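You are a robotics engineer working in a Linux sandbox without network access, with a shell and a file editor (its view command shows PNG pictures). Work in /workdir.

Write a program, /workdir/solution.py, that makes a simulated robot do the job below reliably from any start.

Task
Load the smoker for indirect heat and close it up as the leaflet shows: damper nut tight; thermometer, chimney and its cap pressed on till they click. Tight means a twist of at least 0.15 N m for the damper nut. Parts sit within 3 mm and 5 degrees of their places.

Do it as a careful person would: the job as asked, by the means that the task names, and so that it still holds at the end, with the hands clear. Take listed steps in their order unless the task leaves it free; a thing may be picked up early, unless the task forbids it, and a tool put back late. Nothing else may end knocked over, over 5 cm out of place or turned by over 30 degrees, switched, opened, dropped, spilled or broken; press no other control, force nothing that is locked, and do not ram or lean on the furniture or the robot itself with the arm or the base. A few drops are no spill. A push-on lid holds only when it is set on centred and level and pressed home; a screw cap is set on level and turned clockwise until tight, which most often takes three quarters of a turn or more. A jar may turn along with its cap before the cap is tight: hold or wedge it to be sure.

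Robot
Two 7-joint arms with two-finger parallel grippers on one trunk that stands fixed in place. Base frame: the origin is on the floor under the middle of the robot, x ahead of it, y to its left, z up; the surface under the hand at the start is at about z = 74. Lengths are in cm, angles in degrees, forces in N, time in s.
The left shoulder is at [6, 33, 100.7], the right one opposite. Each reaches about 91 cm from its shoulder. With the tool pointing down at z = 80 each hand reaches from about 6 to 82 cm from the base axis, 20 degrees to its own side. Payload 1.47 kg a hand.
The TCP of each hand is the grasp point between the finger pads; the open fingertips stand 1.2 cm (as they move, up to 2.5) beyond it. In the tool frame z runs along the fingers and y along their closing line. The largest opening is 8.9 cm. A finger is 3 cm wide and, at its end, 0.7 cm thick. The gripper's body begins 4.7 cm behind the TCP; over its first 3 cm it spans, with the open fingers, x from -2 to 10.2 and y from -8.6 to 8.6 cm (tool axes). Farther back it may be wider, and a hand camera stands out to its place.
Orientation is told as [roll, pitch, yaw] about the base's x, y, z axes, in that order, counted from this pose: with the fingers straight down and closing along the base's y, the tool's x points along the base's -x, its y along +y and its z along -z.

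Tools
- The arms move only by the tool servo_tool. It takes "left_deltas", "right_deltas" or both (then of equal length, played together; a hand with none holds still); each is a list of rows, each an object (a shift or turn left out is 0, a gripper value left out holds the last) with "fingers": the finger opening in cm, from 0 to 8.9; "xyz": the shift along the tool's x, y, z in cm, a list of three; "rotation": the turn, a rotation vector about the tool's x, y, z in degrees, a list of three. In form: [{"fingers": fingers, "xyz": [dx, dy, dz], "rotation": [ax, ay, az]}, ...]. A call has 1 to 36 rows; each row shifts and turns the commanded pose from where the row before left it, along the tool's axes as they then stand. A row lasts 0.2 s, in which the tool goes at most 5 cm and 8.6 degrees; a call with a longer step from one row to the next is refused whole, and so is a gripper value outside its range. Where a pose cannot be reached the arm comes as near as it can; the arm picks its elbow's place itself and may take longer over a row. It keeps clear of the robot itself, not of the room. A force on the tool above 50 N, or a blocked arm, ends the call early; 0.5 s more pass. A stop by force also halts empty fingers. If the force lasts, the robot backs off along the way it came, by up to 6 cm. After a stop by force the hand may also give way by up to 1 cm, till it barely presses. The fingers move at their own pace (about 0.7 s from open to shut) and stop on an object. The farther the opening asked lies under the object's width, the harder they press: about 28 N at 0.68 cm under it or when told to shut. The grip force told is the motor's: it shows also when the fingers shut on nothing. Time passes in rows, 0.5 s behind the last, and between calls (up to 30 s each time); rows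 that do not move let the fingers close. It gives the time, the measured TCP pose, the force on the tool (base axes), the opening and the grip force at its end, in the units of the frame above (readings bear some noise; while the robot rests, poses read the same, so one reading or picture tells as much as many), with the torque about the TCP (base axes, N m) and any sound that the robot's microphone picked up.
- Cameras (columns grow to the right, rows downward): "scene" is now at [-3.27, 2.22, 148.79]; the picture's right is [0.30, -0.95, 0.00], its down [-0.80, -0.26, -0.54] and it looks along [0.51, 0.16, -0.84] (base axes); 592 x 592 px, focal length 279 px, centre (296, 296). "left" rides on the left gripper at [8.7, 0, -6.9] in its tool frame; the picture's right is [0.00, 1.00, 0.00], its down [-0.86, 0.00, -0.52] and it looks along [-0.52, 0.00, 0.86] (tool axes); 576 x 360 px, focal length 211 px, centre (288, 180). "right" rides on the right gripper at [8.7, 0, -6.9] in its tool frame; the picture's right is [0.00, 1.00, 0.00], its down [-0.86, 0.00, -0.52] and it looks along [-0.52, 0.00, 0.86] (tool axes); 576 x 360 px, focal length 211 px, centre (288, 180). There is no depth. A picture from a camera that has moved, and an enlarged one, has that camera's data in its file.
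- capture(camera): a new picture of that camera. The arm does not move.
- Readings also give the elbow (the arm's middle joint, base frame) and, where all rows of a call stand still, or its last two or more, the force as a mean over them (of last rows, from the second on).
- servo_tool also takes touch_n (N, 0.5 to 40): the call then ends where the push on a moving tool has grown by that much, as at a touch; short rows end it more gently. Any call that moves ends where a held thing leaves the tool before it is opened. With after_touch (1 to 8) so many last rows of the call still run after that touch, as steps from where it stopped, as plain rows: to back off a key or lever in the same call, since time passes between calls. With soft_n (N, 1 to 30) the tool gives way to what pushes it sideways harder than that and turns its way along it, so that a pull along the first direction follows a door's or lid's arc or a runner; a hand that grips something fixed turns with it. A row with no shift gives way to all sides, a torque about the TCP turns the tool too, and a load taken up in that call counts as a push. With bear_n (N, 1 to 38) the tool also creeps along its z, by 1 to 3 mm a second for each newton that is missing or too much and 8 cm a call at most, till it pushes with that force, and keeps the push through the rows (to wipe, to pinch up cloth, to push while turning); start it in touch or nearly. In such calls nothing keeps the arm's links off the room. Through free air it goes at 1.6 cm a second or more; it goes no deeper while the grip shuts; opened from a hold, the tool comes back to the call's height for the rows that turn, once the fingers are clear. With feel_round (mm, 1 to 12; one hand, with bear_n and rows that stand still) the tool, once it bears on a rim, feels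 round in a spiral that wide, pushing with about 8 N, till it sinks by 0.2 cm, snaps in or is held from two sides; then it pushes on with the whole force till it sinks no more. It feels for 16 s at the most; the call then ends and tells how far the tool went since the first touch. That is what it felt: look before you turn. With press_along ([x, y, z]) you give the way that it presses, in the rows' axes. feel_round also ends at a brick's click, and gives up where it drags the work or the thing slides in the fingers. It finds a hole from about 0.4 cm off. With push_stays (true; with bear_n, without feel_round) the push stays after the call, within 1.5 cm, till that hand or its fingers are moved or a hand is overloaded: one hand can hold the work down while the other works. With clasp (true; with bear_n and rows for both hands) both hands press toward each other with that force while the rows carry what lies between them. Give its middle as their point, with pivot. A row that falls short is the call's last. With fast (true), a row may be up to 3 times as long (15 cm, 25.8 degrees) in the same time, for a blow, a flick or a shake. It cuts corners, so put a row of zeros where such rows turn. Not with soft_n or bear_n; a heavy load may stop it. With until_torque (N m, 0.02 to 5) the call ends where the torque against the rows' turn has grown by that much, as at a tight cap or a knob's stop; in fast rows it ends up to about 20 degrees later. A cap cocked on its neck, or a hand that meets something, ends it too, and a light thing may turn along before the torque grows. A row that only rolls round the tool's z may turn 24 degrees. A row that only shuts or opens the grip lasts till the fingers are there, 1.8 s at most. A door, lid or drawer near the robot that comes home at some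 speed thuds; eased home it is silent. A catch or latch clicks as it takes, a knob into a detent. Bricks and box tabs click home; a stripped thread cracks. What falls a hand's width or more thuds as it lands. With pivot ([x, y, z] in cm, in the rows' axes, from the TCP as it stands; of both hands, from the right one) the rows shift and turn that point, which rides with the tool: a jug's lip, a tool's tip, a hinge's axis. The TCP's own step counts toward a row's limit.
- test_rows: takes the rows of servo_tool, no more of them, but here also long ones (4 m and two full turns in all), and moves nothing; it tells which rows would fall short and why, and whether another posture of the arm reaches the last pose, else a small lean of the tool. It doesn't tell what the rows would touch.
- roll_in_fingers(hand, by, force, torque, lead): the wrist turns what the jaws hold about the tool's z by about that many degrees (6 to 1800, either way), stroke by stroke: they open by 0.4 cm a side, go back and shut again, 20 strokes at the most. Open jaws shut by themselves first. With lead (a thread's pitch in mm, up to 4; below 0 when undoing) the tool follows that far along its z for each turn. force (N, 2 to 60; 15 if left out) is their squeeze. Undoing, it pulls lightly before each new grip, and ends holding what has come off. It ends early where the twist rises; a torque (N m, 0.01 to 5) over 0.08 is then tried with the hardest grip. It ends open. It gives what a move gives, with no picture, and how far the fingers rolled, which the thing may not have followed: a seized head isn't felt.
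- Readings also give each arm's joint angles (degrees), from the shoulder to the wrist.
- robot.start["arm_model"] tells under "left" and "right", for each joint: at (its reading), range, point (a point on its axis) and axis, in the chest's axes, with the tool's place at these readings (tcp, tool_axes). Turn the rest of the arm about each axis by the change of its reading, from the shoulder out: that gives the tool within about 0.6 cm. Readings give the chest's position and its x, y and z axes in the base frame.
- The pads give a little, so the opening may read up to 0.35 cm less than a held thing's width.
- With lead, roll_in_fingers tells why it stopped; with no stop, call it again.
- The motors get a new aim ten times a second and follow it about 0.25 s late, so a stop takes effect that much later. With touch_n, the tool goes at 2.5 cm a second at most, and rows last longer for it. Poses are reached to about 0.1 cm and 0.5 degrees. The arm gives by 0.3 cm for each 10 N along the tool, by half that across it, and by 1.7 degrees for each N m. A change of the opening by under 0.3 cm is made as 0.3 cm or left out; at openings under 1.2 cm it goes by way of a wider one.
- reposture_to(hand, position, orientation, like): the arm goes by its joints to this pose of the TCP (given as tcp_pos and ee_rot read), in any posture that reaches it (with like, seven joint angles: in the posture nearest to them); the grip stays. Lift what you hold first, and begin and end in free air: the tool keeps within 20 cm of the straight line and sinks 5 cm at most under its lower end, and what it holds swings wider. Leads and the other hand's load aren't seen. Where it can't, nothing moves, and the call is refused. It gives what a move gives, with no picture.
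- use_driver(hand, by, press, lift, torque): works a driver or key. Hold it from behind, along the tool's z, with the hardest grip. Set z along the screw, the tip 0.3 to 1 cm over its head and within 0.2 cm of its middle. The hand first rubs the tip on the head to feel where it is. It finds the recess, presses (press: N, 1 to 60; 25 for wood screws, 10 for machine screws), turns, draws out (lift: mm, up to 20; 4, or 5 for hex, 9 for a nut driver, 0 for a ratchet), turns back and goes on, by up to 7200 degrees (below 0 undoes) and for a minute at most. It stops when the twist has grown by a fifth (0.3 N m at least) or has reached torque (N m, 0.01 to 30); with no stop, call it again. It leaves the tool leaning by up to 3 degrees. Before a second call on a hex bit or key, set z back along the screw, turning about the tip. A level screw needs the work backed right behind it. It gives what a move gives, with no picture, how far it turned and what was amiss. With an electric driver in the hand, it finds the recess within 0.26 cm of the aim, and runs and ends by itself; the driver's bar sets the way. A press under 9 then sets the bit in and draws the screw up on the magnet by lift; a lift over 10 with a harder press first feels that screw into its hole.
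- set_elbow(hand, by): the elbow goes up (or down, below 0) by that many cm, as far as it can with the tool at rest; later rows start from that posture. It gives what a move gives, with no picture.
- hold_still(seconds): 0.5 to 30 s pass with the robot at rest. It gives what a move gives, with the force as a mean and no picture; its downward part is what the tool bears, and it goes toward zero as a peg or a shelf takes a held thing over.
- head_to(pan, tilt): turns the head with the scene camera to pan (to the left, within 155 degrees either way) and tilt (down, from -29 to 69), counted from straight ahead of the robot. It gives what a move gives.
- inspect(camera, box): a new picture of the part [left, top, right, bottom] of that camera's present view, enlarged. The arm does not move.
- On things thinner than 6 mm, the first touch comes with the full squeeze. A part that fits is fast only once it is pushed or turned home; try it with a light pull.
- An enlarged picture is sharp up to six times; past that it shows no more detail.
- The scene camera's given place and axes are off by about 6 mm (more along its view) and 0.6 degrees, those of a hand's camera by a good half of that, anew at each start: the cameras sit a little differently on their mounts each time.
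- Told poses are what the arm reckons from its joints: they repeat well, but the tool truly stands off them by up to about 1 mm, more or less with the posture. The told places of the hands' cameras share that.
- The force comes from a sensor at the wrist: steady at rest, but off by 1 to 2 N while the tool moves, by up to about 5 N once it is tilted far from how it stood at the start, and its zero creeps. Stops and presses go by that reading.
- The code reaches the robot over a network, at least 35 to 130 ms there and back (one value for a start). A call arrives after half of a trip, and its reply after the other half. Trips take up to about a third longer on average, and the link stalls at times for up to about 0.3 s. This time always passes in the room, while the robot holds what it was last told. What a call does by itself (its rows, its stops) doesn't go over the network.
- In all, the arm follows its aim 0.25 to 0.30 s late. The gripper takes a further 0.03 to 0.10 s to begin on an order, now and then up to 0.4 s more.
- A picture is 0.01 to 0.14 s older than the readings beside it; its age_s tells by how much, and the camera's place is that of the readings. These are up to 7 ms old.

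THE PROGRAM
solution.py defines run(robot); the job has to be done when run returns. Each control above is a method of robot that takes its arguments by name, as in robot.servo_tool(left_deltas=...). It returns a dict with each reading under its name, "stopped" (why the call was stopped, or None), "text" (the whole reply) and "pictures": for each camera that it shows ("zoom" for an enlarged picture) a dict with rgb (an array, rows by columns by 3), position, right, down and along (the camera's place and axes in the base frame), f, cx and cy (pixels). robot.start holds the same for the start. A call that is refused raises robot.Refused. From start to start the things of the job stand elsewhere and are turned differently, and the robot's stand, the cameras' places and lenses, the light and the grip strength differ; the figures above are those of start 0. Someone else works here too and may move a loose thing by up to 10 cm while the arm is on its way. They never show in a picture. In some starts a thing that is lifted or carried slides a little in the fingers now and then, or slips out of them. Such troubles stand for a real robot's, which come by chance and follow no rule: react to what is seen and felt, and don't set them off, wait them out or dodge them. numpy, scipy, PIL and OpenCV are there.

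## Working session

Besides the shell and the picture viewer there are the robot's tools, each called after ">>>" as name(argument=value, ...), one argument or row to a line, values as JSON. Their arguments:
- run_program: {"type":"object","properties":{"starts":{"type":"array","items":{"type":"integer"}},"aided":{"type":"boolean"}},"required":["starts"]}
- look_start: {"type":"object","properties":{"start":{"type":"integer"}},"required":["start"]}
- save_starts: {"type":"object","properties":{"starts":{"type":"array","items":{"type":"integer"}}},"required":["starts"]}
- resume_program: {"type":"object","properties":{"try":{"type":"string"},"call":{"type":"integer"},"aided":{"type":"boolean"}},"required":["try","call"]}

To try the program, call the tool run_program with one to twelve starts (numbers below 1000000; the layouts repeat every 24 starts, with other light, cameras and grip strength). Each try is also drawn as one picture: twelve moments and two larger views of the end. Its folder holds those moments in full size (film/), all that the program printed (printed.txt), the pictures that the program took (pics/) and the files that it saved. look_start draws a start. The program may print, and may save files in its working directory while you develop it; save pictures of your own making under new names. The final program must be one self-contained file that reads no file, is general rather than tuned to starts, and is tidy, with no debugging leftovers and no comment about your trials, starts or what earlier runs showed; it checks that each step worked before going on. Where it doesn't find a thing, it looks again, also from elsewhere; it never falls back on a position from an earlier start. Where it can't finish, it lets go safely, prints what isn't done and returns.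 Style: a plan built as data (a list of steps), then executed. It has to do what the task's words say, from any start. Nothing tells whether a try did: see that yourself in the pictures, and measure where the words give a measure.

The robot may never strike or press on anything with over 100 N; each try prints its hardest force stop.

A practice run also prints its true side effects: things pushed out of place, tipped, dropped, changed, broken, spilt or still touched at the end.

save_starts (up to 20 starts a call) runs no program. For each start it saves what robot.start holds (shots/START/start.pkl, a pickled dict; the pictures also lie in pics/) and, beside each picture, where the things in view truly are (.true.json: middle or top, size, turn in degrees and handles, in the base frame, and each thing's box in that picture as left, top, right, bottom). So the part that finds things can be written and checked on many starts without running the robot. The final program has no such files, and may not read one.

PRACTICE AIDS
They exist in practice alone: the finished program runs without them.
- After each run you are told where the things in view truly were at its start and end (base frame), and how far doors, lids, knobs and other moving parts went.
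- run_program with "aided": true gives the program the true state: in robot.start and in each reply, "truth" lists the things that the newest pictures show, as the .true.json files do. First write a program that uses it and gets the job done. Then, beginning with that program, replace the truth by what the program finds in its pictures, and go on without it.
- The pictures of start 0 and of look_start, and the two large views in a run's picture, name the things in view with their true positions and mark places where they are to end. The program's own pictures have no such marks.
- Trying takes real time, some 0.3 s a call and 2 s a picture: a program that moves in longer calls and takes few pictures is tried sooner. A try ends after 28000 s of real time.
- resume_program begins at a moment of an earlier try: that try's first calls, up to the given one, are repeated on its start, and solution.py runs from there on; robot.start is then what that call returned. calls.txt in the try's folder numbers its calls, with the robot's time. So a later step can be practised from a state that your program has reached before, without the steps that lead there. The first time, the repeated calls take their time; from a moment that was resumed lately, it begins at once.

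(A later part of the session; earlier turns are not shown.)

```bash
cd /workdir; cat src/40_arm.py src/60_scene.py
```

```text
# --------------------------------------------------------------------------------------------- arm

class Lost(Setback):
    """The part has left the fingers."""


def pace(start, poses, step, angle):
    """Poses along straight lines through the given ones, at most a step and an angle apart."""
    paced = []
    for a, b in zip([start, *poses], poses):
        distance, turned = gap(a, b)
        count = max(int(np.ceil(max(distance / step, turned / angle) - 1e-6)), 1)
        paced += [between(a, b, (k + 1) / count) for k in range(count)]
    return paced


def rows_through(start, poses):
    motions = [motion_of(inverse(a) @ b) for a, b in zip([start, *poses], poses)]
    return [{"xyz": motion[:3].tolist(), "rotation": motion[3:].tolist()} for motion in motions]


AT_EASE = [10, -50, -30, 127, -23, 97, -95]


class Arm:
    """One arm with its gripper and camera. Both arms share the latest readings."""

    def __init__(self, robot, name, readings):
        self.robot, self.name, self.side, self.readings = robot, name, HANDS[name], readings
        self.shoulder = np.add(readings["chest position"], (6, 33 * self.side, 0))
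        self.camera = Camera(readings["pictures"][name]["position"] - (self.pose @ CAMERA_MOUNT)[:3, 3])
        self.load = None              # the thing in the fingers
        self.load_pose = None         # its pose in the tool frame

    def read(self, what):
        return self.readings[f"{self.name}_{what}"]

    @property
    def pose(self):
        pose = frame(*self.read("tcp_pos"))
        pose[:3, :3] = Rotation.from_euler("xyz", self.read("ee_rot"), degrees=True).as_matrix()
        return pose @ DOWN

    @property
    def opening(self):
        return max(self.read("grip_width"), 0.0)

    @property
    def load_points(self):
        return apply(self.load_pose, self.load.kind.shape.surface) if self.load else None

    def take(self, part, pose):
        """Notes that the fingers hold a part at a pose in the tool frame."""
        self.load, self.load_pose = part, pose
        part.pose, part.base, part.views = self.pose @ pose, None, ()

    def release(self):
        self.load.trace, self.load = None, None

    def call(self, control, **arguments):
        try:
            reply = getattr(self.robot, control)(**arguments)
        except self.robot.Refused as refusal:
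            raise Setback(f"the {self.name} arm refused: {refusal}") from refusal
        self.readings.update(reply)
        self.readings["clicks"] += any(sound in str(reply.get("heard")) for sound in ("snap", "click"))
        if self.load:
            self.load.pose = self.pose @ self.load_pose
        return reply

    def servo(self, rows, **options):
        """Plays the rows. Returns the reply of the call that was stopped, or else of the last."""
        for first in range(0, len(rows), 36):
            reply = self.call("servo_tool", **{f"{self.name}_deltas": rows[first:first + 36]}, **options)
            if reply["stopped"]:
                break
        if self.load and not self.grips():
            raise Lost(f"the {self.load.kind.name} left the fingers")
        return reply

    def grips(self):
        return self.opening > 0.12 and self.read("gripper_force") > 1

    def move(self, *poses, step=3.5, opening=None):
        """Moves through free air. Fingers that are to open do so at the end, and those that are to close do so first."""
        rows = rows_through(self.pose, pace(self.pose, poses, step, 8.2)) + [{}]
        if opening is not None and abs(opening - self.opening) > 0.15:
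            fingers = [{"fingers": float(opening)}, {}, {}]
            rows = fingers + rows if opening < self.opening else rows[:-1] + fingers
        reply = self.servo(rows)
        distance, angle = gap(self.pose, poses[-1])
        if reply["stopped"] or distance > 1 or angle > 4:
            raise Setback(f"the {self.name} arm did not get there: {reply['stopped'] or 'it fell short'}")

    def align(self, pose, within=0.07):
        """Moves a short way, as exactly as the arm can."""
        for _ in range(3):
            distance, angle = gap(self.pose, pose)
            if angle > 0.6:
                self.move(pose, step=1.5)
            elif distance > within:
                self.move(frame(*(pose - self.pose)[:3, 3]) @ self.pose, step=1.5)

    def feel_to(self, pose, force, step=0.4):
        """Moves toward a pose and tells whether it met something. A long way is aimed anew near its end."""
        distance = gap(self.pose, pose)[0]
        stops = [between(pose, self.pose, 1.5 / distance), pose] if distance > 3.2 else [pose]
        return any(self.servo(rows_through(self.pose, pace(self.pose, [stop], step, 2)), touch_n=force)["stopped"]
                   for stop in stops)

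    def blocked_from(self, pose):
        """Feels its way to a pose and tells whether it stayed short of it."""
        self.feel_to(pose, 4)
        return gap(self.pose, pose)[0] > 0.3

    def bear_down(self, force, rows=(), seconds=1.0, **options):
        """Presses straight down, through the rows and for some seconds more."""
        self.servo([*rows, *[{}] * round(seconds / 0.2)], bear_n=force, press_along=(-self.pose[2, :3]).tolist(), **options)

    def rub_to(self, pose, force):
        """Bears down with a force and slides, at the height it is at, to a pose that lies close by."""
        self.bear_down(force, seconds=0.6)
        level = raised(pose, self.pose[2, 3] - pose[2, 3])
        self.bear_down(force, rows_through(self.pose, pace(self.pose, [level], 0.1, 1.5)), 0.2)
        short = frame(*(pose - self.pose)[:2, 3])
        if length(short[:2, 3]) > 0.12:
            self.bear_down(force, rows_through(self.pose, pace(self.pose, [short @ self.pose], 0.1, 1.5)), 0.2)

    def haul(self, motion):
        """Drags what is gripped through a level motion, and returns the motion that it has made.

        Under the load the arm's aim runs ahead of the tool, so it is taken back at the end.
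        """
        start = aim = self.pose
        for _ in range(2):
            onward = slide(self.pose, motion @ start, (0, 0, 0)) @ aim
            if gap(aim, onward)[0] > 0.1:
                if self.servo(rows_through(aim, pace(aim, [onward], 0.3, 1)) + [{}])["stopped"]:
                    return slide(start, self.pose, (0, 0, 0))
                aim = onward
        made = slide(start, self.pose, (0, 0, 0))
        if gap(aim, made @ start)[0] > 0.2:
            self.servo(rows_through(aim, pace(aim, [made @ start], 0.5, 2)) + [{}])
        return made

    def rise(self, by):
        """Goes straight up from a press, after which the arm's aim still lies deeper than the tool."""
        height = self.pose[2, 3] + by
        for _ in range(4):
            if self.pose[2, 3] < height - 0.4:
                self.servo(rows_through(self.pose, pace(self.pose, [raised(self.pose, by)], 0.7, 8)) + [{}])

    def set_fingers(self, opening):
        self.servo([{"fingers": float(np.clip(opening, 0, 8.9))}, {}])

    @property
    def flipped(self):
        """Whether a long reach has taken the wrist over its dead point, beyond which it has little room."""
        roll, bend = self.read("joint angles")[4:6]
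        return abs(roll) > 90 and bend < -15

    @property
    def awkward(self):
        return self.flipped or self.read("elbow")[2] < 118 or np.abs(self.read("joint angles")[:3]).max() > 100

    def ease_to(self, pose):
        """Goes by the joints to a pose, and to an easy posture there. This takes much free air."""
        angles = Rotation.from_matrix((pose @ DOWN)[:3, :3]).as_euler("xyz", degrees=True)
        self.call("reposture_to", hand=self.name, position=pose[:3, 3].tolist(), orientation=angles.tolist(), like=AT_EASE)

    def can_follow(self, poses):
        kept = [poses[i] for i in np.unique(np.linspace(len(poses) - 1, 0, 34).round().astype(int))]
        reply = self.call("test_rows", **{f"{self.name}_deltas": rows_through(self.pose, kept)})
        return f"{self.name} hand would fall short" not in reply

    def look(self, points=None):
        """A view from the hand, enlarged to the points if there are any."""
        box = np.array([0, 0, 576, 360])
        if points is not None:
            local = apply(inverse(self.pose @ CAMERA_MOUNT @ twist(self.camera.offset)), points)
            lens = self.robot.start["pictures"][self.name]
            pixels = np.clip(lens["f"] * local[:, :2] / np.maximum(local[:, 2:], 1) + box[2:] / 2, 0, box[2:])
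            size = box[2:] * np.clip(((np.ptp(pixels, axis=0) + 16) / box[2:]).max(), 0.2, 1)
            corner = np.clip((pixels.min(0) + pixels.max(0) - size) / 2, 0, box[2:] - size)
            box = np.r_[corner, corner + size].round().astype(int)
        if box[2] - box[0] > 520:
            picture = self.call("capture", camera=self.name)["pictures"][self.name]
        else:
            picture = self.call("inspect", camera=self.name, box=box.tolist())["pictures"]["zoom"]
        return View(picture, self.camera, self.opening)

    def look_at(self, thing):
        shape = thing.kind.shape
        return self.look(apply(thing.pose, shape.middle + 1.4 * (shape.hull - shape.middle)))

    def effort(self, poses):
        """What it takes the arm to go to each of the poses; infinity for those near its limits."""
        strain, turns = self.strain(poses), self.heading(poses)[0] - self.heading(self.pose)[0]
        ways = length(poses[:, :3, 3] - self.pose[:3, 3])
        return np.where(strain < 0.9, strain + ways / 60 + np.abs(turns) / 200, np.inf)

    def heading(self, poses):
        """The tool's yaw, counted within the range that the last joint can turn through."""
        out = poses[..., :3, 3] - 24.7 * poses[..., :3, 2] - self.shoulder
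        azimuth = np.degrees(np.arctan2(out[..., 1], out[..., 0]))
        turned = self.side * (yaw_of(poses @ DOWN) - azimuth) % 360
        return azimuth + self.side * turned, turned

    def forearm(self, poses):
        """Where the wrist joint lies from the shoulder, and by what angle the forearm dips toward it."""
        along = poses[..., :3, 2]
        back = self.shoulder - (poses[..., :3, 3] - 24.7 * along)
        out = 7.6 * unit(back - np.sum(back * along, axis=-1, keepdims=True) * along) - back
        reach = length(out)
        spread = np.arccos(np.clip((35.1 ** 2 + reach ** 2 - 29.8 ** 2) / (70.2 * reach), -1, 1))
        return out, np.degrees(spread - np.arcsin(out[..., 2] / reach)) + 12.7

    def links(self, poses):
        """Points in the middle of the wrist's motor and of the forearm, taken to hang low, as arrays of x, y and z."""
        out, dip = self.forearm(poses)
        back = unit(np.c_[-unit(out[:, :2]), np.tan(np.radians(np.clip(dip / 2, -80, 60)))])
        across = unit(np.cross(poses[:, :3, 2], back))
        return np.transpose(self.shoulder + out + [-5 * across, 5 * across, 0 * back, 7 * back, 14 * back, 21 * back])

    def strain(self, poses):
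        """How hard the poses are for the arm: nothing when they are easy, 1 at the limit of what is safe."""
        along, (out, dip) = poses[..., :3, 2], self.forearm(poses)
        reach = length(out)
        bend = np.degrees(np.arctan2(-along[..., 2], np.sum(along[..., :2] * unit(out[..., :2]), axis=-1))) - dip
        return np.max([np.zeros_like(reach), (reach - 56) / 7, (22 - reach) / 8, (15 - bend) / 40,
                       (np.abs(self.heading(poses)[1] - 176) - 125) / 42], axis=0)
# ------------------------------------------------------------------------------------------- scene

SEEN = 0.3                        # the least support of a thing that is where it is taken to be
LIKELY = 0.4                      # the least support that bears out a guess
SURE = 0.5                        # the support that leaves no doubt about its pose
CLEARLY = 0.2                     # the gain in support from which a thing counts as having moved
SEARCH_ORDER = [[FIREBOX, LID], [BASKET, PAN, GRATE, BOARD, MEAT, STICK], [BAFFLE],
                [BRIQUETTE, CUP, DAMPER, NUT, THERMOMETER, PIPE, CAP]]
FLOORS = {BOARD: 0.8, FIREBOX: 2.9, PAN: 0.15, GRATE: 0.47, LID: 6.2}
PARKED = {name: frame(26, 52 * side, 110, 100 * side) @ DOWN for name, side in HANDS.items()}


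class Scene:
    """What stands on the bench, and the arms that move about over it and look at it."""

    def __init__(self, robot, kinds):
        self.readings = dict(robot.start, clicks=0)
        self.arms = [Arm(robot, name, self.readings) for name in HANDS]
        self.bench = Thing(BENCH, frame(), found=False)
        self.inventory = [self.bench] + [Thing(kind, frame(), found=False) for kind in kinds]
        self.asides = cycle((0, 4, -4, 2, -2))

    @property
    def clicks(self):
        return self.readings["clicks"]

    @property
    def things(self):
        return [thing for thing in self.inventory if all(link.found for link in thing.stack)]

    @property
    def standing(self):
        return [thing for thing in self.things if all(arm.load not in thing.stack for arm in self.arms)]

    def besides(self, thing):
        return [other for other in self.things if other is not thing]

    def relief(self, without=None):
        return Relief([thing for thing in self.standing if without not in thing.stack])

    def relocate(self, thing, pose):
        """Moves a thing in the model, and with it all that rests on it."""
        for other in self.inventory:
            if other.base is thing:
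                self.relocate(other, pose @ inverse(thing.pose) @ other.pose)
        thing.pose = pose

    @contextmanager
    def supposing(self, thing, pose):
        """Has a thing at another pose in the model, for the time being."""
        real = thing.pose
        self.relocate(thing, pose)
        yield
        self.relocate(thing, real)

    # Getting about.

    def go(self, arm, pose, opening=None, then=()):
        """Takes an arm to a pose, round and over everything known, once the other arm is out of the way."""
        if pose is not PARKED[arm.name]:
            self.make_way(arm)
        poses = route(arm, self.relief(), arm.pose, pose, min(arm.opening, 9 if opening is None else opening), arm.load_points)
        if poses is None or not arm.can_follow([*poses, *then]):
            raise Setback(f"there is no way for the {arm.name} arm")
        arm.move(*poses, opening=opening)

    def make_way(self, arm):
        """Parks the other arm, and this one too if it has to get out of a bad posture first."""
        for other in self.arms:
            if other is not arm or arm.flipped and not arm.load:
                self.park(other)

    def parked(self, arm):
        return gap(arm.pose, PARKED[arm.name])[0] < 3

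    def park(self, arm):
        if not self.parked(arm):
            try:
                self.go(arm, PARKED[arm.name])
            except Setback:
                self.withdraw(arm)
            if arm.awkward or not self.parked(arm):
                arm.ease_to(PARKED[arm.name])

    def withdraw(self, arm):
        """Takes an arm up to where it has free air all round. The tool leans outward, which spares the wrist."""
        out, relief = unit((arm.pose[:3, 3] - arm.shoulder) * (1, 1, 0)), self.relief()
        lean = turn(*35 * np.cross(out, (0, 0, 1))) @ frame(yaw=arm.heading(arm.pose)[0])
        free = frame(*arm.shoulder + 45 * out + (0, 0, 12)) @ lean @ DOWN
        with suppress(Setback):
            arm.move(*route(arm, relief, arm.pose, free, arm.opening) or [arm.pose])
        if arm.pose[2, 3] < max(relief.top(arm.pose[:3, 3], 15) + 8, TABLE + 22):
            raise Setback(f"the {arm.name} arm is stuck")

    def hover_over(self, arm, pose, height, opening=None):
        """The highest pose, up to a height over the given one, that suits the arm and is clear of the shelf."""
        poses = np.array([raised(pose, h) for h in [*np.arange(height, HEAD_ROOM, -0.5), HEAD_ROOM]])
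        fine = (arm.strain(poses) < 1.05) & (shelf_room(self.bench, poses, hand_points(opening or arm.opening)) > 1.6)
        return poses[np.argmax(fine) if fine.any() else -1]

    # Looking.

    def survey(self):
        """Looks down on the whole bench, each time from other spots, and finds whatever is not known yet."""
        views, aside = [], next(self.asides)
        for arm, spots in zip(self.arms, ((22, 50), (-28, -2))):
            views += self.overhead(arm, [(41 + aside, y + aside, 95 * arm.side) for y in spots])
        if not self.bench.found:
            for arm in self.arms:
                arm.camera.learn_from_fingers([view for view in views if view.camera is arm.camera])
            self.bench.pose, self.bench.found = find_bench(views), True
        x, y = self.bench.pose[:2, 3]
        for arm, spots in zip(self.arms[::-1], ((-14, -38), (36, 10))):
            views += self.overhead(arm, [(x + 13 - aside, y + spot + aside, 180) for spot in spots])
        fit([self.bench], views)
        area = np.array([(x - 36, y - 60), (x + 34, y + 60)])
        self.take_stock(views, area)
        fit([thing for thing in self.standing if thing.kind in (FIREBOX, LID, BASKET, PAN, STICK) and not thing.base],
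            views, self.things, calibrate=True)
        for thing in self.standing[1:]:
            if not thing.base and thing.views:
                fit([thing], thing.views, self.things, reach=0.3)
        for thing in self.inventory[1:]:
            if not thing.found or not thing.base and thing.support < LIKELY:
                self.track_down(thing, views, area, (TABLE, TABLE + FLOORS[BOARD]))

    def overhead(self, arm, spots):
        views = []
        for x, y, heading in spots:
            pose = looking_at(np.array([x, y, TABLE]), 39, heading, 90)
            if self.bench.found:
                self.go(arm, pose, 8.9)
            else:
                arm.move(*sweep_poses(arm, arm.pose, pose), opening=8.9)
            views += [arm.look(), arm.look(block(-18, 18, -18, 18, 0, 0) + (x, y, TABLE))]
        return views

    def look_round(self, point, radius, count, wider=()):
        """Views of what lies within a radius of a point, and within any wider ones, from as many sides as asked."""
        relief, views = self.relief(), []
        poses = np.array([looking_at(point, max(22, 1.8 * radius) + farther, heading, elevation)
                          for farther, heading, elevation in product((0, 8, 18), range(0, 360, 20), (90, 75, 60, 48, 35))])
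        eyes, targets = (poses @ CAMERA_MOUNT)[:, :3, 3], point + block(-1.5, 1.5, -1.5, 1.5, 0.5, 0.5)
        screens = [thing for thing in self.standing if length(thing.middle - point) > 2]
        costs = np.array([4 * hidden_by(screens, targets, eye).mean() for eye in eyes])
        room = shelf_room(self.bench, poses, hand_points(8.9))
        costs += length(eyes - point) / 20 + (tilt_of(poses @ DOWN) / 60) ** 2 + np.interp(room, (1.4, 3), (2, 0))
        costs += angle_between(eyes - point, np.array([0, 0, 1])) > 50
        costs[(relief.hand_lift(poses, 8.9, 2) > -2) | (room < 1.4)] = np.inf
        for _ in range(count + 3):
            totals = np.array([np.where(relief.arm_lift(arm, poses) > 0, np.inf, costs + arm.effort(poses)) for arm in self.arms])
            which, index = np.unravel_index(totals.argmin(), totals.shape)
            if len(views) == count * (1 + len(wider)) or not np.isfinite(totals.min()):
                break
            costs += 3 * np.clip(1 - angle_between(eyes - point, eyes[index] - point) / 40, 0, 1)
            with suppress(Setback):
                self.go(self.arms[which], poses[index], 8.9)
                views += [self.arms[which].look(point + r * np.vstack([np.eye(3), -np.eye(3)])) for r in (radius, *wider)]
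        if not views:
            raise Setback("there is nowhere to look from")
        return views

    def shows(self, views, thing):
        """Whether the views take in enough of a thing's place to tell if it is there."""
        spans = [span.sum() for _, _, span in visible_edges(thing, views, self.things).values()]
        return max(spans, default=0) > 2.5 * thing.kind.shape.radius

    def refit(self, thing, views, spread=ON_TABLE, reach=0.7, gain=0.0):
        """Improves a thing's pose by new views. Tells whether they show it within about reach of where it was.

        Its earlier views go on counting unless the new ones clearly show it elsewhere.
        It stays as it is unless its support grows by the gain.
        """
        others, trial = self.besides(thing), Thing(thing.kind, thing.pose)
        before = support_of(trial, visible_edges(trial, views, others))
        fit([trial], views, others, spread, reach)
        thing.support = trial.support
        if trial.support < SEEN:
            return False
        if thing.views and (trial.support < before + CLEARLY or length(trial.middle - thing.middle) < 0.3):
            views, trial.pose = best_views([*thing.views, *views], thing.middle, 6), thing.pose
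            fit([trial], views, others, spread, 0.3)
        thing.views = views
        if not gain or thing.support > before + gain:
            self.relocate(thing, trial.pose)
        return True

    def take_stock(self, views, area, floors=()):
        """Forgets loose things that the views no longer show, and searches them for the missing ones."""
        for thing in self.standing[1:]:
            near = best_views(views, thing.middle, 4)
            if not thing.base and sum(self.shows([view], thing) for view in near) >= 2:
                thing.found = self.refit(thing, near)
        for kinds, least in product(SEARCH_ORDER, (0.55, 0.43, 0.33)):
            missing = [thing for thing in self.inventory if not thing.found and thing.kind in kinds]
            if missing:
                boards = [(t, TABLE + FLOORS[BOARD]) for t in self.things if t.kind is BOARD and BRIQUETTE in kinds]
                for find in search([thing.kind for thing in missing], views, self.things, area,
                                   [(self.bench, TABLE), *boards, *floors], least):
                    thing = next(thing for thing in missing if thing.kind is find.kind and not thing.found)
                    self.relocate(thing, find.pose)
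                    thing.found, thing.support, thing.views = True, find.support, best_views(views, find.middle, 5)

    def floors_near(self, point, within):
        """The level surfaces near a point, as (the thing each belongs to, height)."""
        return [(thing, thing.pose[2, 3] + FLOORS[thing.kind]) for thing in self.standing
                if thing.kind in FLOORS and length((thing.middle - point)[:2]) < thing.kind.shape.radius + within]

    def look_closely(self, thing):
        """Finds out from close by, and from several sides, just how a thing lies."""
        small = thing.kind.small
        views = self.look_round(thing.middle, thing.kind.shape.radius + 3 * small, 2 + small)
        if small:
            heights = [TABLE] + [height for _, height in self.floors_near(thing.middle, 2)]
            pose_freely(thing, views, self.besides(thing), heights)
            thing.views = views
        else:
            level = min(tilt_of(thing.pose @ flip) for flip in thing.kind.flips) < 0.1
            self.refit(thing, views, ON_TABLE if level else ANY_WAY)

    def examine(self, thing):
        """Takes a close look at a thing, and searches for it if it is not there."""
        middle = thing.middle
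        self.look_closely(thing)
        if thing.support < (SEEN if thing.base else SURE):
            self.look_for(thing.stack[0])
            if thing not in self.things or length(thing.middle - middle) > 1:
                raise Setback(f"the {thing.kind.name} is not where it was")

    def look_for(self, thing):
        """Searches round the place where a thing went missing."""
        if thing.found:
            thing.found, thing.base, thing.lost_at = False, None, thing.middle
        near, radius, relief = thing.lost_at, 13 + thing.kind.shape.radius, self.relief()
        spot = np.array([*near[:2] + next(self.asides) / 2, max(TABLE + 3, relief.top(near, 2) - 9)])
        views, area = self.look_round(spot, radius, 3), near[:2] + np.outer((-1, 1), (radius + 8,) * 2)
        self.take_stock(views, area, [floor for floor in self.floors_near(near, 12) if floor[0].kind is not BOARD])
        if not thing.found or thing.support < SURE + 0.1 * thing.kind.small:
            self.track_down(thing, views, area, np.arange(TABLE, relief.top(near, 8) + 0.5))

    def track_down(self, thing, views, area, heights):
        """Takes a close look at the likeliest places of a thing that is missing or in doubt, and keeps the best."""
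        known = [other for other in self.standing if thing not in other.stack]
        guesses = [replace(thing)] * thing.found + hunt(thing.kind, views, known, Relief(known), area, heights)
        tried, best = [], replace(thing, support=LIKELY, found=False)
        for guess in sorted(guesses, key=lambda guess: -guess.support):
            if best.support < SURE and len(tried) < 3 and all(length(guess.middle - middle) > 2 for middle in tried):
                tried.append(guess.middle)
                self.relocate(thing, guess.pose)
                thing.found, thing.views = True, ()
                self.look_closely(thing)
                best = replace(thing) if thing.support > best.support else best
        self.relocate(thing, best.pose)
        thing.found, thing.support, thing.views = best.found, best.support, best.views

    def find(self, candidates):
        """Those of the things whose place is known. If there are none, they are searched for far and near."""
        def found():
            return [thing for thing in candidates if thing in self.things]

        if not found():
            self.survey()
        if not found() and candidates[0].stack[0].lost_at is not None:
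            self.look_for(candidates[0].stack[0])
        if not found():
            raise Setback(f"the {candidates[0].kind.name} is nowhere to be seen")
        return found()
```

```bash
cd /workdir; ls; ls -d */035_start* 2>/dev/null; cat dev/sm.sh dev/part.sh dev/hook.py dev/e1.py dev/build.py; nproc; free -g
```

```text
dev
pics
runs
shots
solution.py
src
start0
runs/035_start1
runs/035_start14
runs/035_start18
runs/035_start2
runs/035_start20
runs/035_start21
runs/035_start22
runs/035_start23
# sm.sh RUN : summary of the steps of all starts of a run
for d in /workdir/runs/$1*; do echo "#### $(basename $d)"; python - $d/log.txt <<'PY'
import sys,re
out=[];cur=''
for l in open(sys.argv[1]):
    l=l.rstrip()
    if l.startswith('== step'):
        m=re.match(r'== step (\d+) (\w+) (?:the )?(.*?)(?: in its place| within reach| home)? call (\d+)',l); out.append(f"|{m[1]} {'' if m[2]=='put' else m[2]+' '}{m[3].split()[-1][:5]} c{m[4]}")
    elif 'TRUE offset' in l:
        m=re.search(r'\[(.*)\] yaw (\S+) tilt (\S+)',l); v=[round(10*float(x)) for x in m[1].split()]; out.append(f"T{v[0]},{v[1]},{v[2]}/{m[2]}"+(f"/t{m[3]}" if float(m[3])>1.5 else ''))
    elif 'degrees off' in l: m=re.search(r'([\d.]+) (?:mm|cm) and ([\d.]+)',l); out.append(f"e{float(m[1])*(10 if ' cm ' in l else 1):.1f}/{float(m[2]):.0f}")
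    elif 'SLID' in l: out.append('SLID')
    elif 'TRUTH moved' in l:
        c=l.split()[-1]; m=re.search(r'moved (.*?) \[(.*?)\] -> \[(.*?)\] tilt (\S+)',l); a,b=([float(x) for x in m[k].split()] for k in (2,3))
        if 'firebox' in l: cur=c
        if 'firebox' in l or c!=cur: out.append(f"<{m[1].split()[-1][:5]} {','.join('%.1f'%(y-x) for x,y in zip(a,b))}"+(f" t{m[4]}" if float(m[4]) else '')+f" c{c}>")
    elif not l.startswith(' ') or l.startswith('  File'): out.append('' if l.startswith('Not done') and any('Not done' in o for o in out) else '\n   !'+l[:170]+'\n')
print(re.sub(r'\n\s*\n','\n',' '.join(out)))
PY
done
# part.sh RUN FROMCALL TOCALL [width]: compact log between two calls
awk -v a=$2 -v b=$3 '{ if (match($0,/^   c[0-9]+ /)) c=substr($0,5,RLENGTH-5)+0; if (c>=a && c<=b) print }' /workdir/runs/$1/log.txt | sed -E 's/ [TJ]\[[^]]*\]//g; s/ e1[0-9][0-9] / /; s/ +/ /g; s/row ([0-9]+) \((left|right) hand\)/row \1/' | cut -c1-${4:-190}
# ---- dev hook (never in the final file)
import sys, pickle, time, traceback, os
np.set_printoptions(precision=2,suppress=True,linewidth=200)
NAMES={'smoker firebox':FIREBOX,'charcoal basket':BASKET,'charcoal briquette':BRIQUETTE,'hickory stick':STICK,'heat baffle':BAFFLE,'drip pan':PAN,'cooking grate':GRATE,'peppered brisket piece':MEAT,'smoker lid':LID,'vent damper':DAMPER,'grease cup':CUP,'damper nut':NUT,'lid thermometer':THERMOMETER,'chimney pipe':PIPE,'chimney cap':CAP,'fittings board':BOARD}
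class Dev: n=0; v=0; job=None; truth=None; depth=0; t=0
LAST={}
def watch():
    held=[a.load.kind for a in Dev.job.arms if a.load] if Dev.job else []
    for x in Dev.truth:
        k=NAMES.get(x['name']); c=np.array(x['centre']); old=LAST.setdefault(x['name'],[]); most={BRIQUETTE:6,STICK:2}.get(k,1)
        if not k: continue
        d=[length(c-o) for o in old]
        if k in held or Dev.job and any(t.kind is k and t.base and length(t.middle-c)<1.5 for t in Dev.job.things) and len(old)==most==1 and min(d)>3: LAST[x['name']]=[]
        elif len(old)<most and min(d,default=9)>1: old.append(c)
        elif d and min(d)>0.35:
            seen=[np.array(y['centre']) for y in Dev.truth if y['name']==x['name']]
            i=min(range(len(old)),key=lambda i:d[i]+99*any(length(old[i]-q)<.35 for q in seen))
            print(f"  TRUTH moved {x['name']} {old[i]} -> {c} tilt {x['tilt']} call {Dev.n}"); old[i]=c
class Spy:
    def __init__(s,r): s._r=r; s.start=r.start; s.Refused=r.Refused
    def __getattr__(s,name):
        f=getattr(s._r,name)
        def g(**k):
            r=f(**k); Dev.n+=1; Dev.t=r.get('time_s',Dev.t)
            if r.get('truth'):
                Dev.truth=r['truth']; watch()
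            if r.get('heard') and name in('test_rows','capture','inspect'): print('HEARD in',name,r['heard'],Dev.n)
            if name=='test_rows':
                if 'short' in r['text']: print('   test:',r['text'][:260])
            elif name not in('capture','inspect'):
                h=k.get('hand') or ('left' if 'left_deltas' in k else 'right'); rows=k.get(h+'_deltas',[])
                opt={a:(np.round(b,2).tolist() if a=='press_along' else b) for a,b in k.items() if not a.endswith('deltas') and a not in('hand','press_along')}
                ex=[l for l in r['text'].split('\n') if not l.startswith(('left_','right_','chest','head','time_s','stopped','stops so','truth')) and 'joints allow' not in l]
                st=(r['stopped'] or '').replace('the force on the tool changed by as much as was asked; the commanded pose now lies on the row\'s line, as far along as the tool got','TOUCH').replace('stopped in ','')
                print(f"   c{Dev.n} {Dev.t:.0f}s {h[0]} {name if name!='servo_tool' else len(rows)} {opt or ''} p{r[h+'_tcp_pos']} r{r[h+'_ee_rot']} F{r[h+'_contact_force']} T{r[h+'_ft_torque']} w{r[h+'_grip_width']} g{r[h+'_gripper_force']} J{np.round(r[h+'_joint angles']).astype(int).tolist()} e{r[h+'_elbow'][2]:.0f} {st} {ex or ''}".replace(', ',','))
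            return r
        return g
_View=View.__init__
def vinit(s,picture,camera,opening):
    _View(s,picture,camera,opening); Dev.v+=1; s.id=Dev.v; s.path=os.path.abspath(f'v{Dev.v:03d}.pkl')
    j=Dev.job; hand=[a.name for a in j.arms if a.camera is camera][0]
    pickle.dump(dict(picture={k:(cv2.imencode('.png',v)[1] if k=='rgb' else v) for k,v in picture.items()},hand=hand,shift=camera.shift,offset=camera.offset,opening=opening,things=[(t.kind.name,t.pose) for t in j.things],truth=Dev.truth,call=Dev.n),open(f'v{Dev.v:03d}.pkl','wb'))
View.__init__=vinit
def truth_of(t):
    c=[x for x in Dev.truth or [] if NAMES.get(x['name']) is t.kind]
    if not c: return ''
    x=min(c,key=lambda x:length(np.array(x['centre'])-t.middle)); m=t.middle-([0,0,1.25] if t.kind is FIREBOX else 0)
    return f" | truth d{m-np.array(x['centre'])} yaw {x['yaw']} tilt {x['tilt']}"
_fit=fit
def fit(things,views,*a,**k):
    if Dev.depth or len(things)!=1 or not views: return _fit(things,views,*a,**k)
    t=things[0]; m0=t.middle; p0=t.pose; _fit(things,views,*a,**k)
    print(f"  fit v{','.join(str(v.id) for v in views)} {t.kind.name} sup {t.support:.2f} at{t.middle} yaw {yaw_of(t.pose):.1f} tilt {tilt_of(t.pose):.1f} d{t.middle-m0} r{motion_of(t.pose@inverse(p0))[3:].round(1)}{truth_of(t)}")
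    with open('fits.pkl','ab') as f: pickle.dump(([v.id for v in views],t.kind.name,p0,t.pose,t.support),f)
def quiet(name,after):
    f=globals()[name]
    def g(*a,**k):
        Dev.depth+=1; t0=time.process_time()
        try: r=f(*a,**k)
        finally: Dev.depth-=1
        after(r,a,time.process_time()-t0); return r
    globals()[name]=g
def tell(t): return f"{t.kind.name} {t.middle} yaw {yaw_of(t.pose):.0f} tilt {tilt_of(t.pose):.0f} sup {t.support:.2f}"
quiet('search',lambda r,a,dt:print(f'  search {len(a[0])} least {a[-1]} {dt:.1f}s:','; '.join(tell(t) for t in r)))
quiet('hunt',lambda r,a,dt:print(f'  hunt v{[v.id for v in a[1]]} {dt:.1f}s:','; '.join(tell(t) for t in sorted(r,key=lambda t:-t.support)[:6])))
def pf(r,a,dt):
    print(f'  freely v{[v.id for v in a[1]]} {dt:.1f}s',tell(a[0]),truth_of(a[0]))
    with open('fits.pkl','ab') as f: pickle.dump(([v.id for v in a[1]],a[0].kind.name,a[0].pose,a[0].pose,a[0].support),f)
quiet('pose_freely',pf)
_choose=Handler.choose
def choose(s,parts,goals,mt):
    t0=time.process_time(); r=_choose(s,parts,goals,mt); part=r.part if r else parts[0]
    print(f'  choose {time.process_time()-t0:.1f}s',tell(part),r and f"{r.arm.name} cost {r.cost:.2f} open {r.opening:.1f} drop {r.drop:.2f} tilts {tilt_of(part.pose@r.grip@DOWN):.0f}/{tilt_of(r.goal@r.carry@DOWN):.0f}/{tilt_of(r.goal):.0f} tip{apply(r.grip,[0,0,fingertip(r.hold.width)])} to {r.goal[:3,3]}"); return r
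_check=Handler.check_load
def check(s,arm,view):
    t=arm.load; m=t.kind.shape.middle; p0=arm.load_pose; Dev.depth+=1; b=support_of(t,visible_edges(t,[view],s.scene.things))
    try: _check(s,arm,view)
    finally: Dev.depth-=1
    c=[x for x in Dev.truth or [] if NAMES.get(x['name']) is t.kind]; tr=''
    if c:
        x=min(c,key=lambda x:length(np.array(x['centre'])-t.middle)); tr=f" | true{apply(inverse(view.tool),x['centre'])} tilt {x['tilt']} (est {tilt_of(t.pose):.0f})"
    print(f"  load v{view.id} {t.kind.name} at{apply(arm.load_pose,m)} s{b:.2f} {f'SLID d{apply(arm.load_pose,m)-apply(p0,m)} r{motion_of(arm.load_pose@inverse(p0))[3:].round(1)}' if p0 is not arm.load_pose else ''}{tr}")
Handler.check_load=check
_slide=Handler.slide_firebox
def slide_firebox(s,b,g): print('SLIDE firebox',(g-b.pose)[:2,3]); return _slide(s,b,g)
Handler.slide_firebox=slide_firebox
Handler.choose=choose
_refit=Scene.refit
def refit(s,t,views,*a,**k):
    m0=t.middle; Dev.depth+=1
    try: r=_refit(s,t,views,*a,**k)
    finally: Dev.depth-=1
    print(f"  refit v{','.join(str(v.id) for v in views)} {t.kind.name} {'' if r else 'GONE '}s{t.support:.2f} n{len(t.views)} at{t.middle} yaw {yaw_of(t.pose):.1f} tilt {tilt_of(t.pose):.1f} d{t.middle-m0}{truth_of(t)}"); return r
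Scene.refit=refit
_init=Job.__init__
def init(s,*a): _init(s,*a); Dev.job=s.scene; Dev.J=s
Job.__init__=init
def state(job):
    I=job.scene.inventory
    return dict(things=[(t.kind.name,t.pose,t.support,I.index(t.base) if t.base else None,t.found,[getattr(v,'path',None) for v in t.views]) for t in I],cams=[(a.camera.shift,a.camera.offset,a.camera.certainty) for a in job.scene.arms],done={PLAN.index(s):I.index(t) if t else None for s,t in job.done.items()},home=[I.index(t) for t in I if t.fast],sided=[I.index(t) for t in I if t.sided],lane=[t.pose for t in job.handler.lane],call=Dev.n,v=Dev.v)
_attempt=Job.attempt
def attempt(s,step):
    i=PLAN.index(step); n=s.tries[step]+1
    print(f'== step {i} {step} call {Dev.n} t {Dev.t} real {time.time()-Dev.t0:.0f}'); pickle.dump(state(s),open(f"state{i}{'' if n==1 else '_%d'%n}.pkl",'wb'))
    return _attempt(s,step)
Job.attempt=attempt
for _c in (Survey,Put,Centre,Fetch,PushBack,Tighten,TryOn,Press):
    def _w(f):
        def g(*a):
            try: return f(*a)
            except Setback: raise
            except Exception: traceback.print_exc(file=sys.stdout); raise
        return g
    _c.perform=_w(_c.perform)
_verify=Put.measure
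def verify(step,s,part,*a,**k):
    try: return _verify(step,s,part,*a,**k)
    finally:
        c=[x for x in Dev.truth or [] if NAMES.get(x['name']) is part.kind]; b=[x for x in Dev.truth or [] if NAMES.get(x['name']) is step.onto]
        if c and b:
            x=min(c,key=lambda x:length(np.array(x['centre'])-part.middle)); B=[t for t in s.scene.inventory if t.kind is step.onto][0]
            P=nearest_turn(B.kind,frame(*b[0]['centre'][:2],b[0]['foot_top_z'][0],b[0]['yaw']),B.pose)@frame(-B.kind.shape.middle[0])
            d=apply(inverse(P),x['centre'])-step.place-[0,0,x['size'][2]/2]
            print(f"  TRUE offset {part.kind.name} {d} yaw {(x['yaw']-b[0]['yaw']+45)%90-45:.0f} tilt {x['tilt']}")
Put.measure=verify
def restore(robot,path):
    st=pickle.load(open(path,'rb'))
    s0=pickle.load(open(os.path.dirname(path)+'/start0.pkl','rb')); pickle.dump(s0,open('start0.pkl','wb'))
    now=robot._r.hold_still(seconds=.5); robot.start={**s0,**{k:v for k,v in now.items() if k!='pictures'}}
    job=Job(robot,PLAN); sc=job.scene; I=sc.inventory; seen={}
    for a,c in zip(sc.arms,st['cams']): a.camera.shift,a.camera.offset,a.camera.certainty=c
    def view(p):
        if p not in seen:
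            d=pickle.load(open(p,'rb')); d['picture']['rgb']=cv2.imdecode(d['picture']['rgb'],1); v=seen[p]=View.__new__(View); _View(v,d['picture'],sc.arms[d['hand']=='right'].camera,d['opening']); v.id=-int(p[-7:-4]); v.path=p
        return seen[p]
    for t,x in zip(I,st['things']): t.pose,t.support,t.base,t.found,t.views=x[1],x[2],None if x[3] is None else I[x[3]],x[4],[view(p) for p in x[5]]
    job.done={PLAN[i]:None if j is None else I[j] for i,j in st['done'].items()}; [setattr(I[j],a,True) for a,k in(('fast','home'),('sided','sided')) for j in st.get(k,[])]; job.handler.lane=[Thing(FIREBOX,p) for p in st.get('lane',[])]
    Dev.n=st['call']+1; return job
_run=run
def run(robot):
    sys.stdout=open('log.txt','w',buffering=1); Dev.t0=time.time(); robot=Spy(robot)
    if 'arm_model' in robot.start: pickle.dump({k:({h:{a:b for a,b in p.items() if a!='rgb'} for h,p in v.items()} if k=='pictures' else v) for k,v in robot.start.items()},open('start0.pkl','wb'))
    try: globals().get('experiment',_run)(robot)
    except Exception: traceback.print_exc(file=sys.stdout)
    print('END calls',Dev.n,'t',Dev.t,'real',round(time.time()-Dev.t0))
ATTEMPTS=4
import glob,sys
files=sorted(glob.glob('/workdir/src/[0-9]*.py'))
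src='\n\n'.join(open(f).read().rstrip('\n')+'\n' for f in files)
open('/workdir/dev/sol.py','w').write(src)
if len(sys.argv)>1:
    extra=''.join('\n\n'+open(f).read() for f in sys.argv[1:] if f!='final')
    open('/workdir/solution.py','w').write(src+extra)
print(src.count('\n'),'lines')
2
               total        used        free      shared  buff/cache   available
Mem:               3           0           2           0           0           3
Swap:              0           0           0
```

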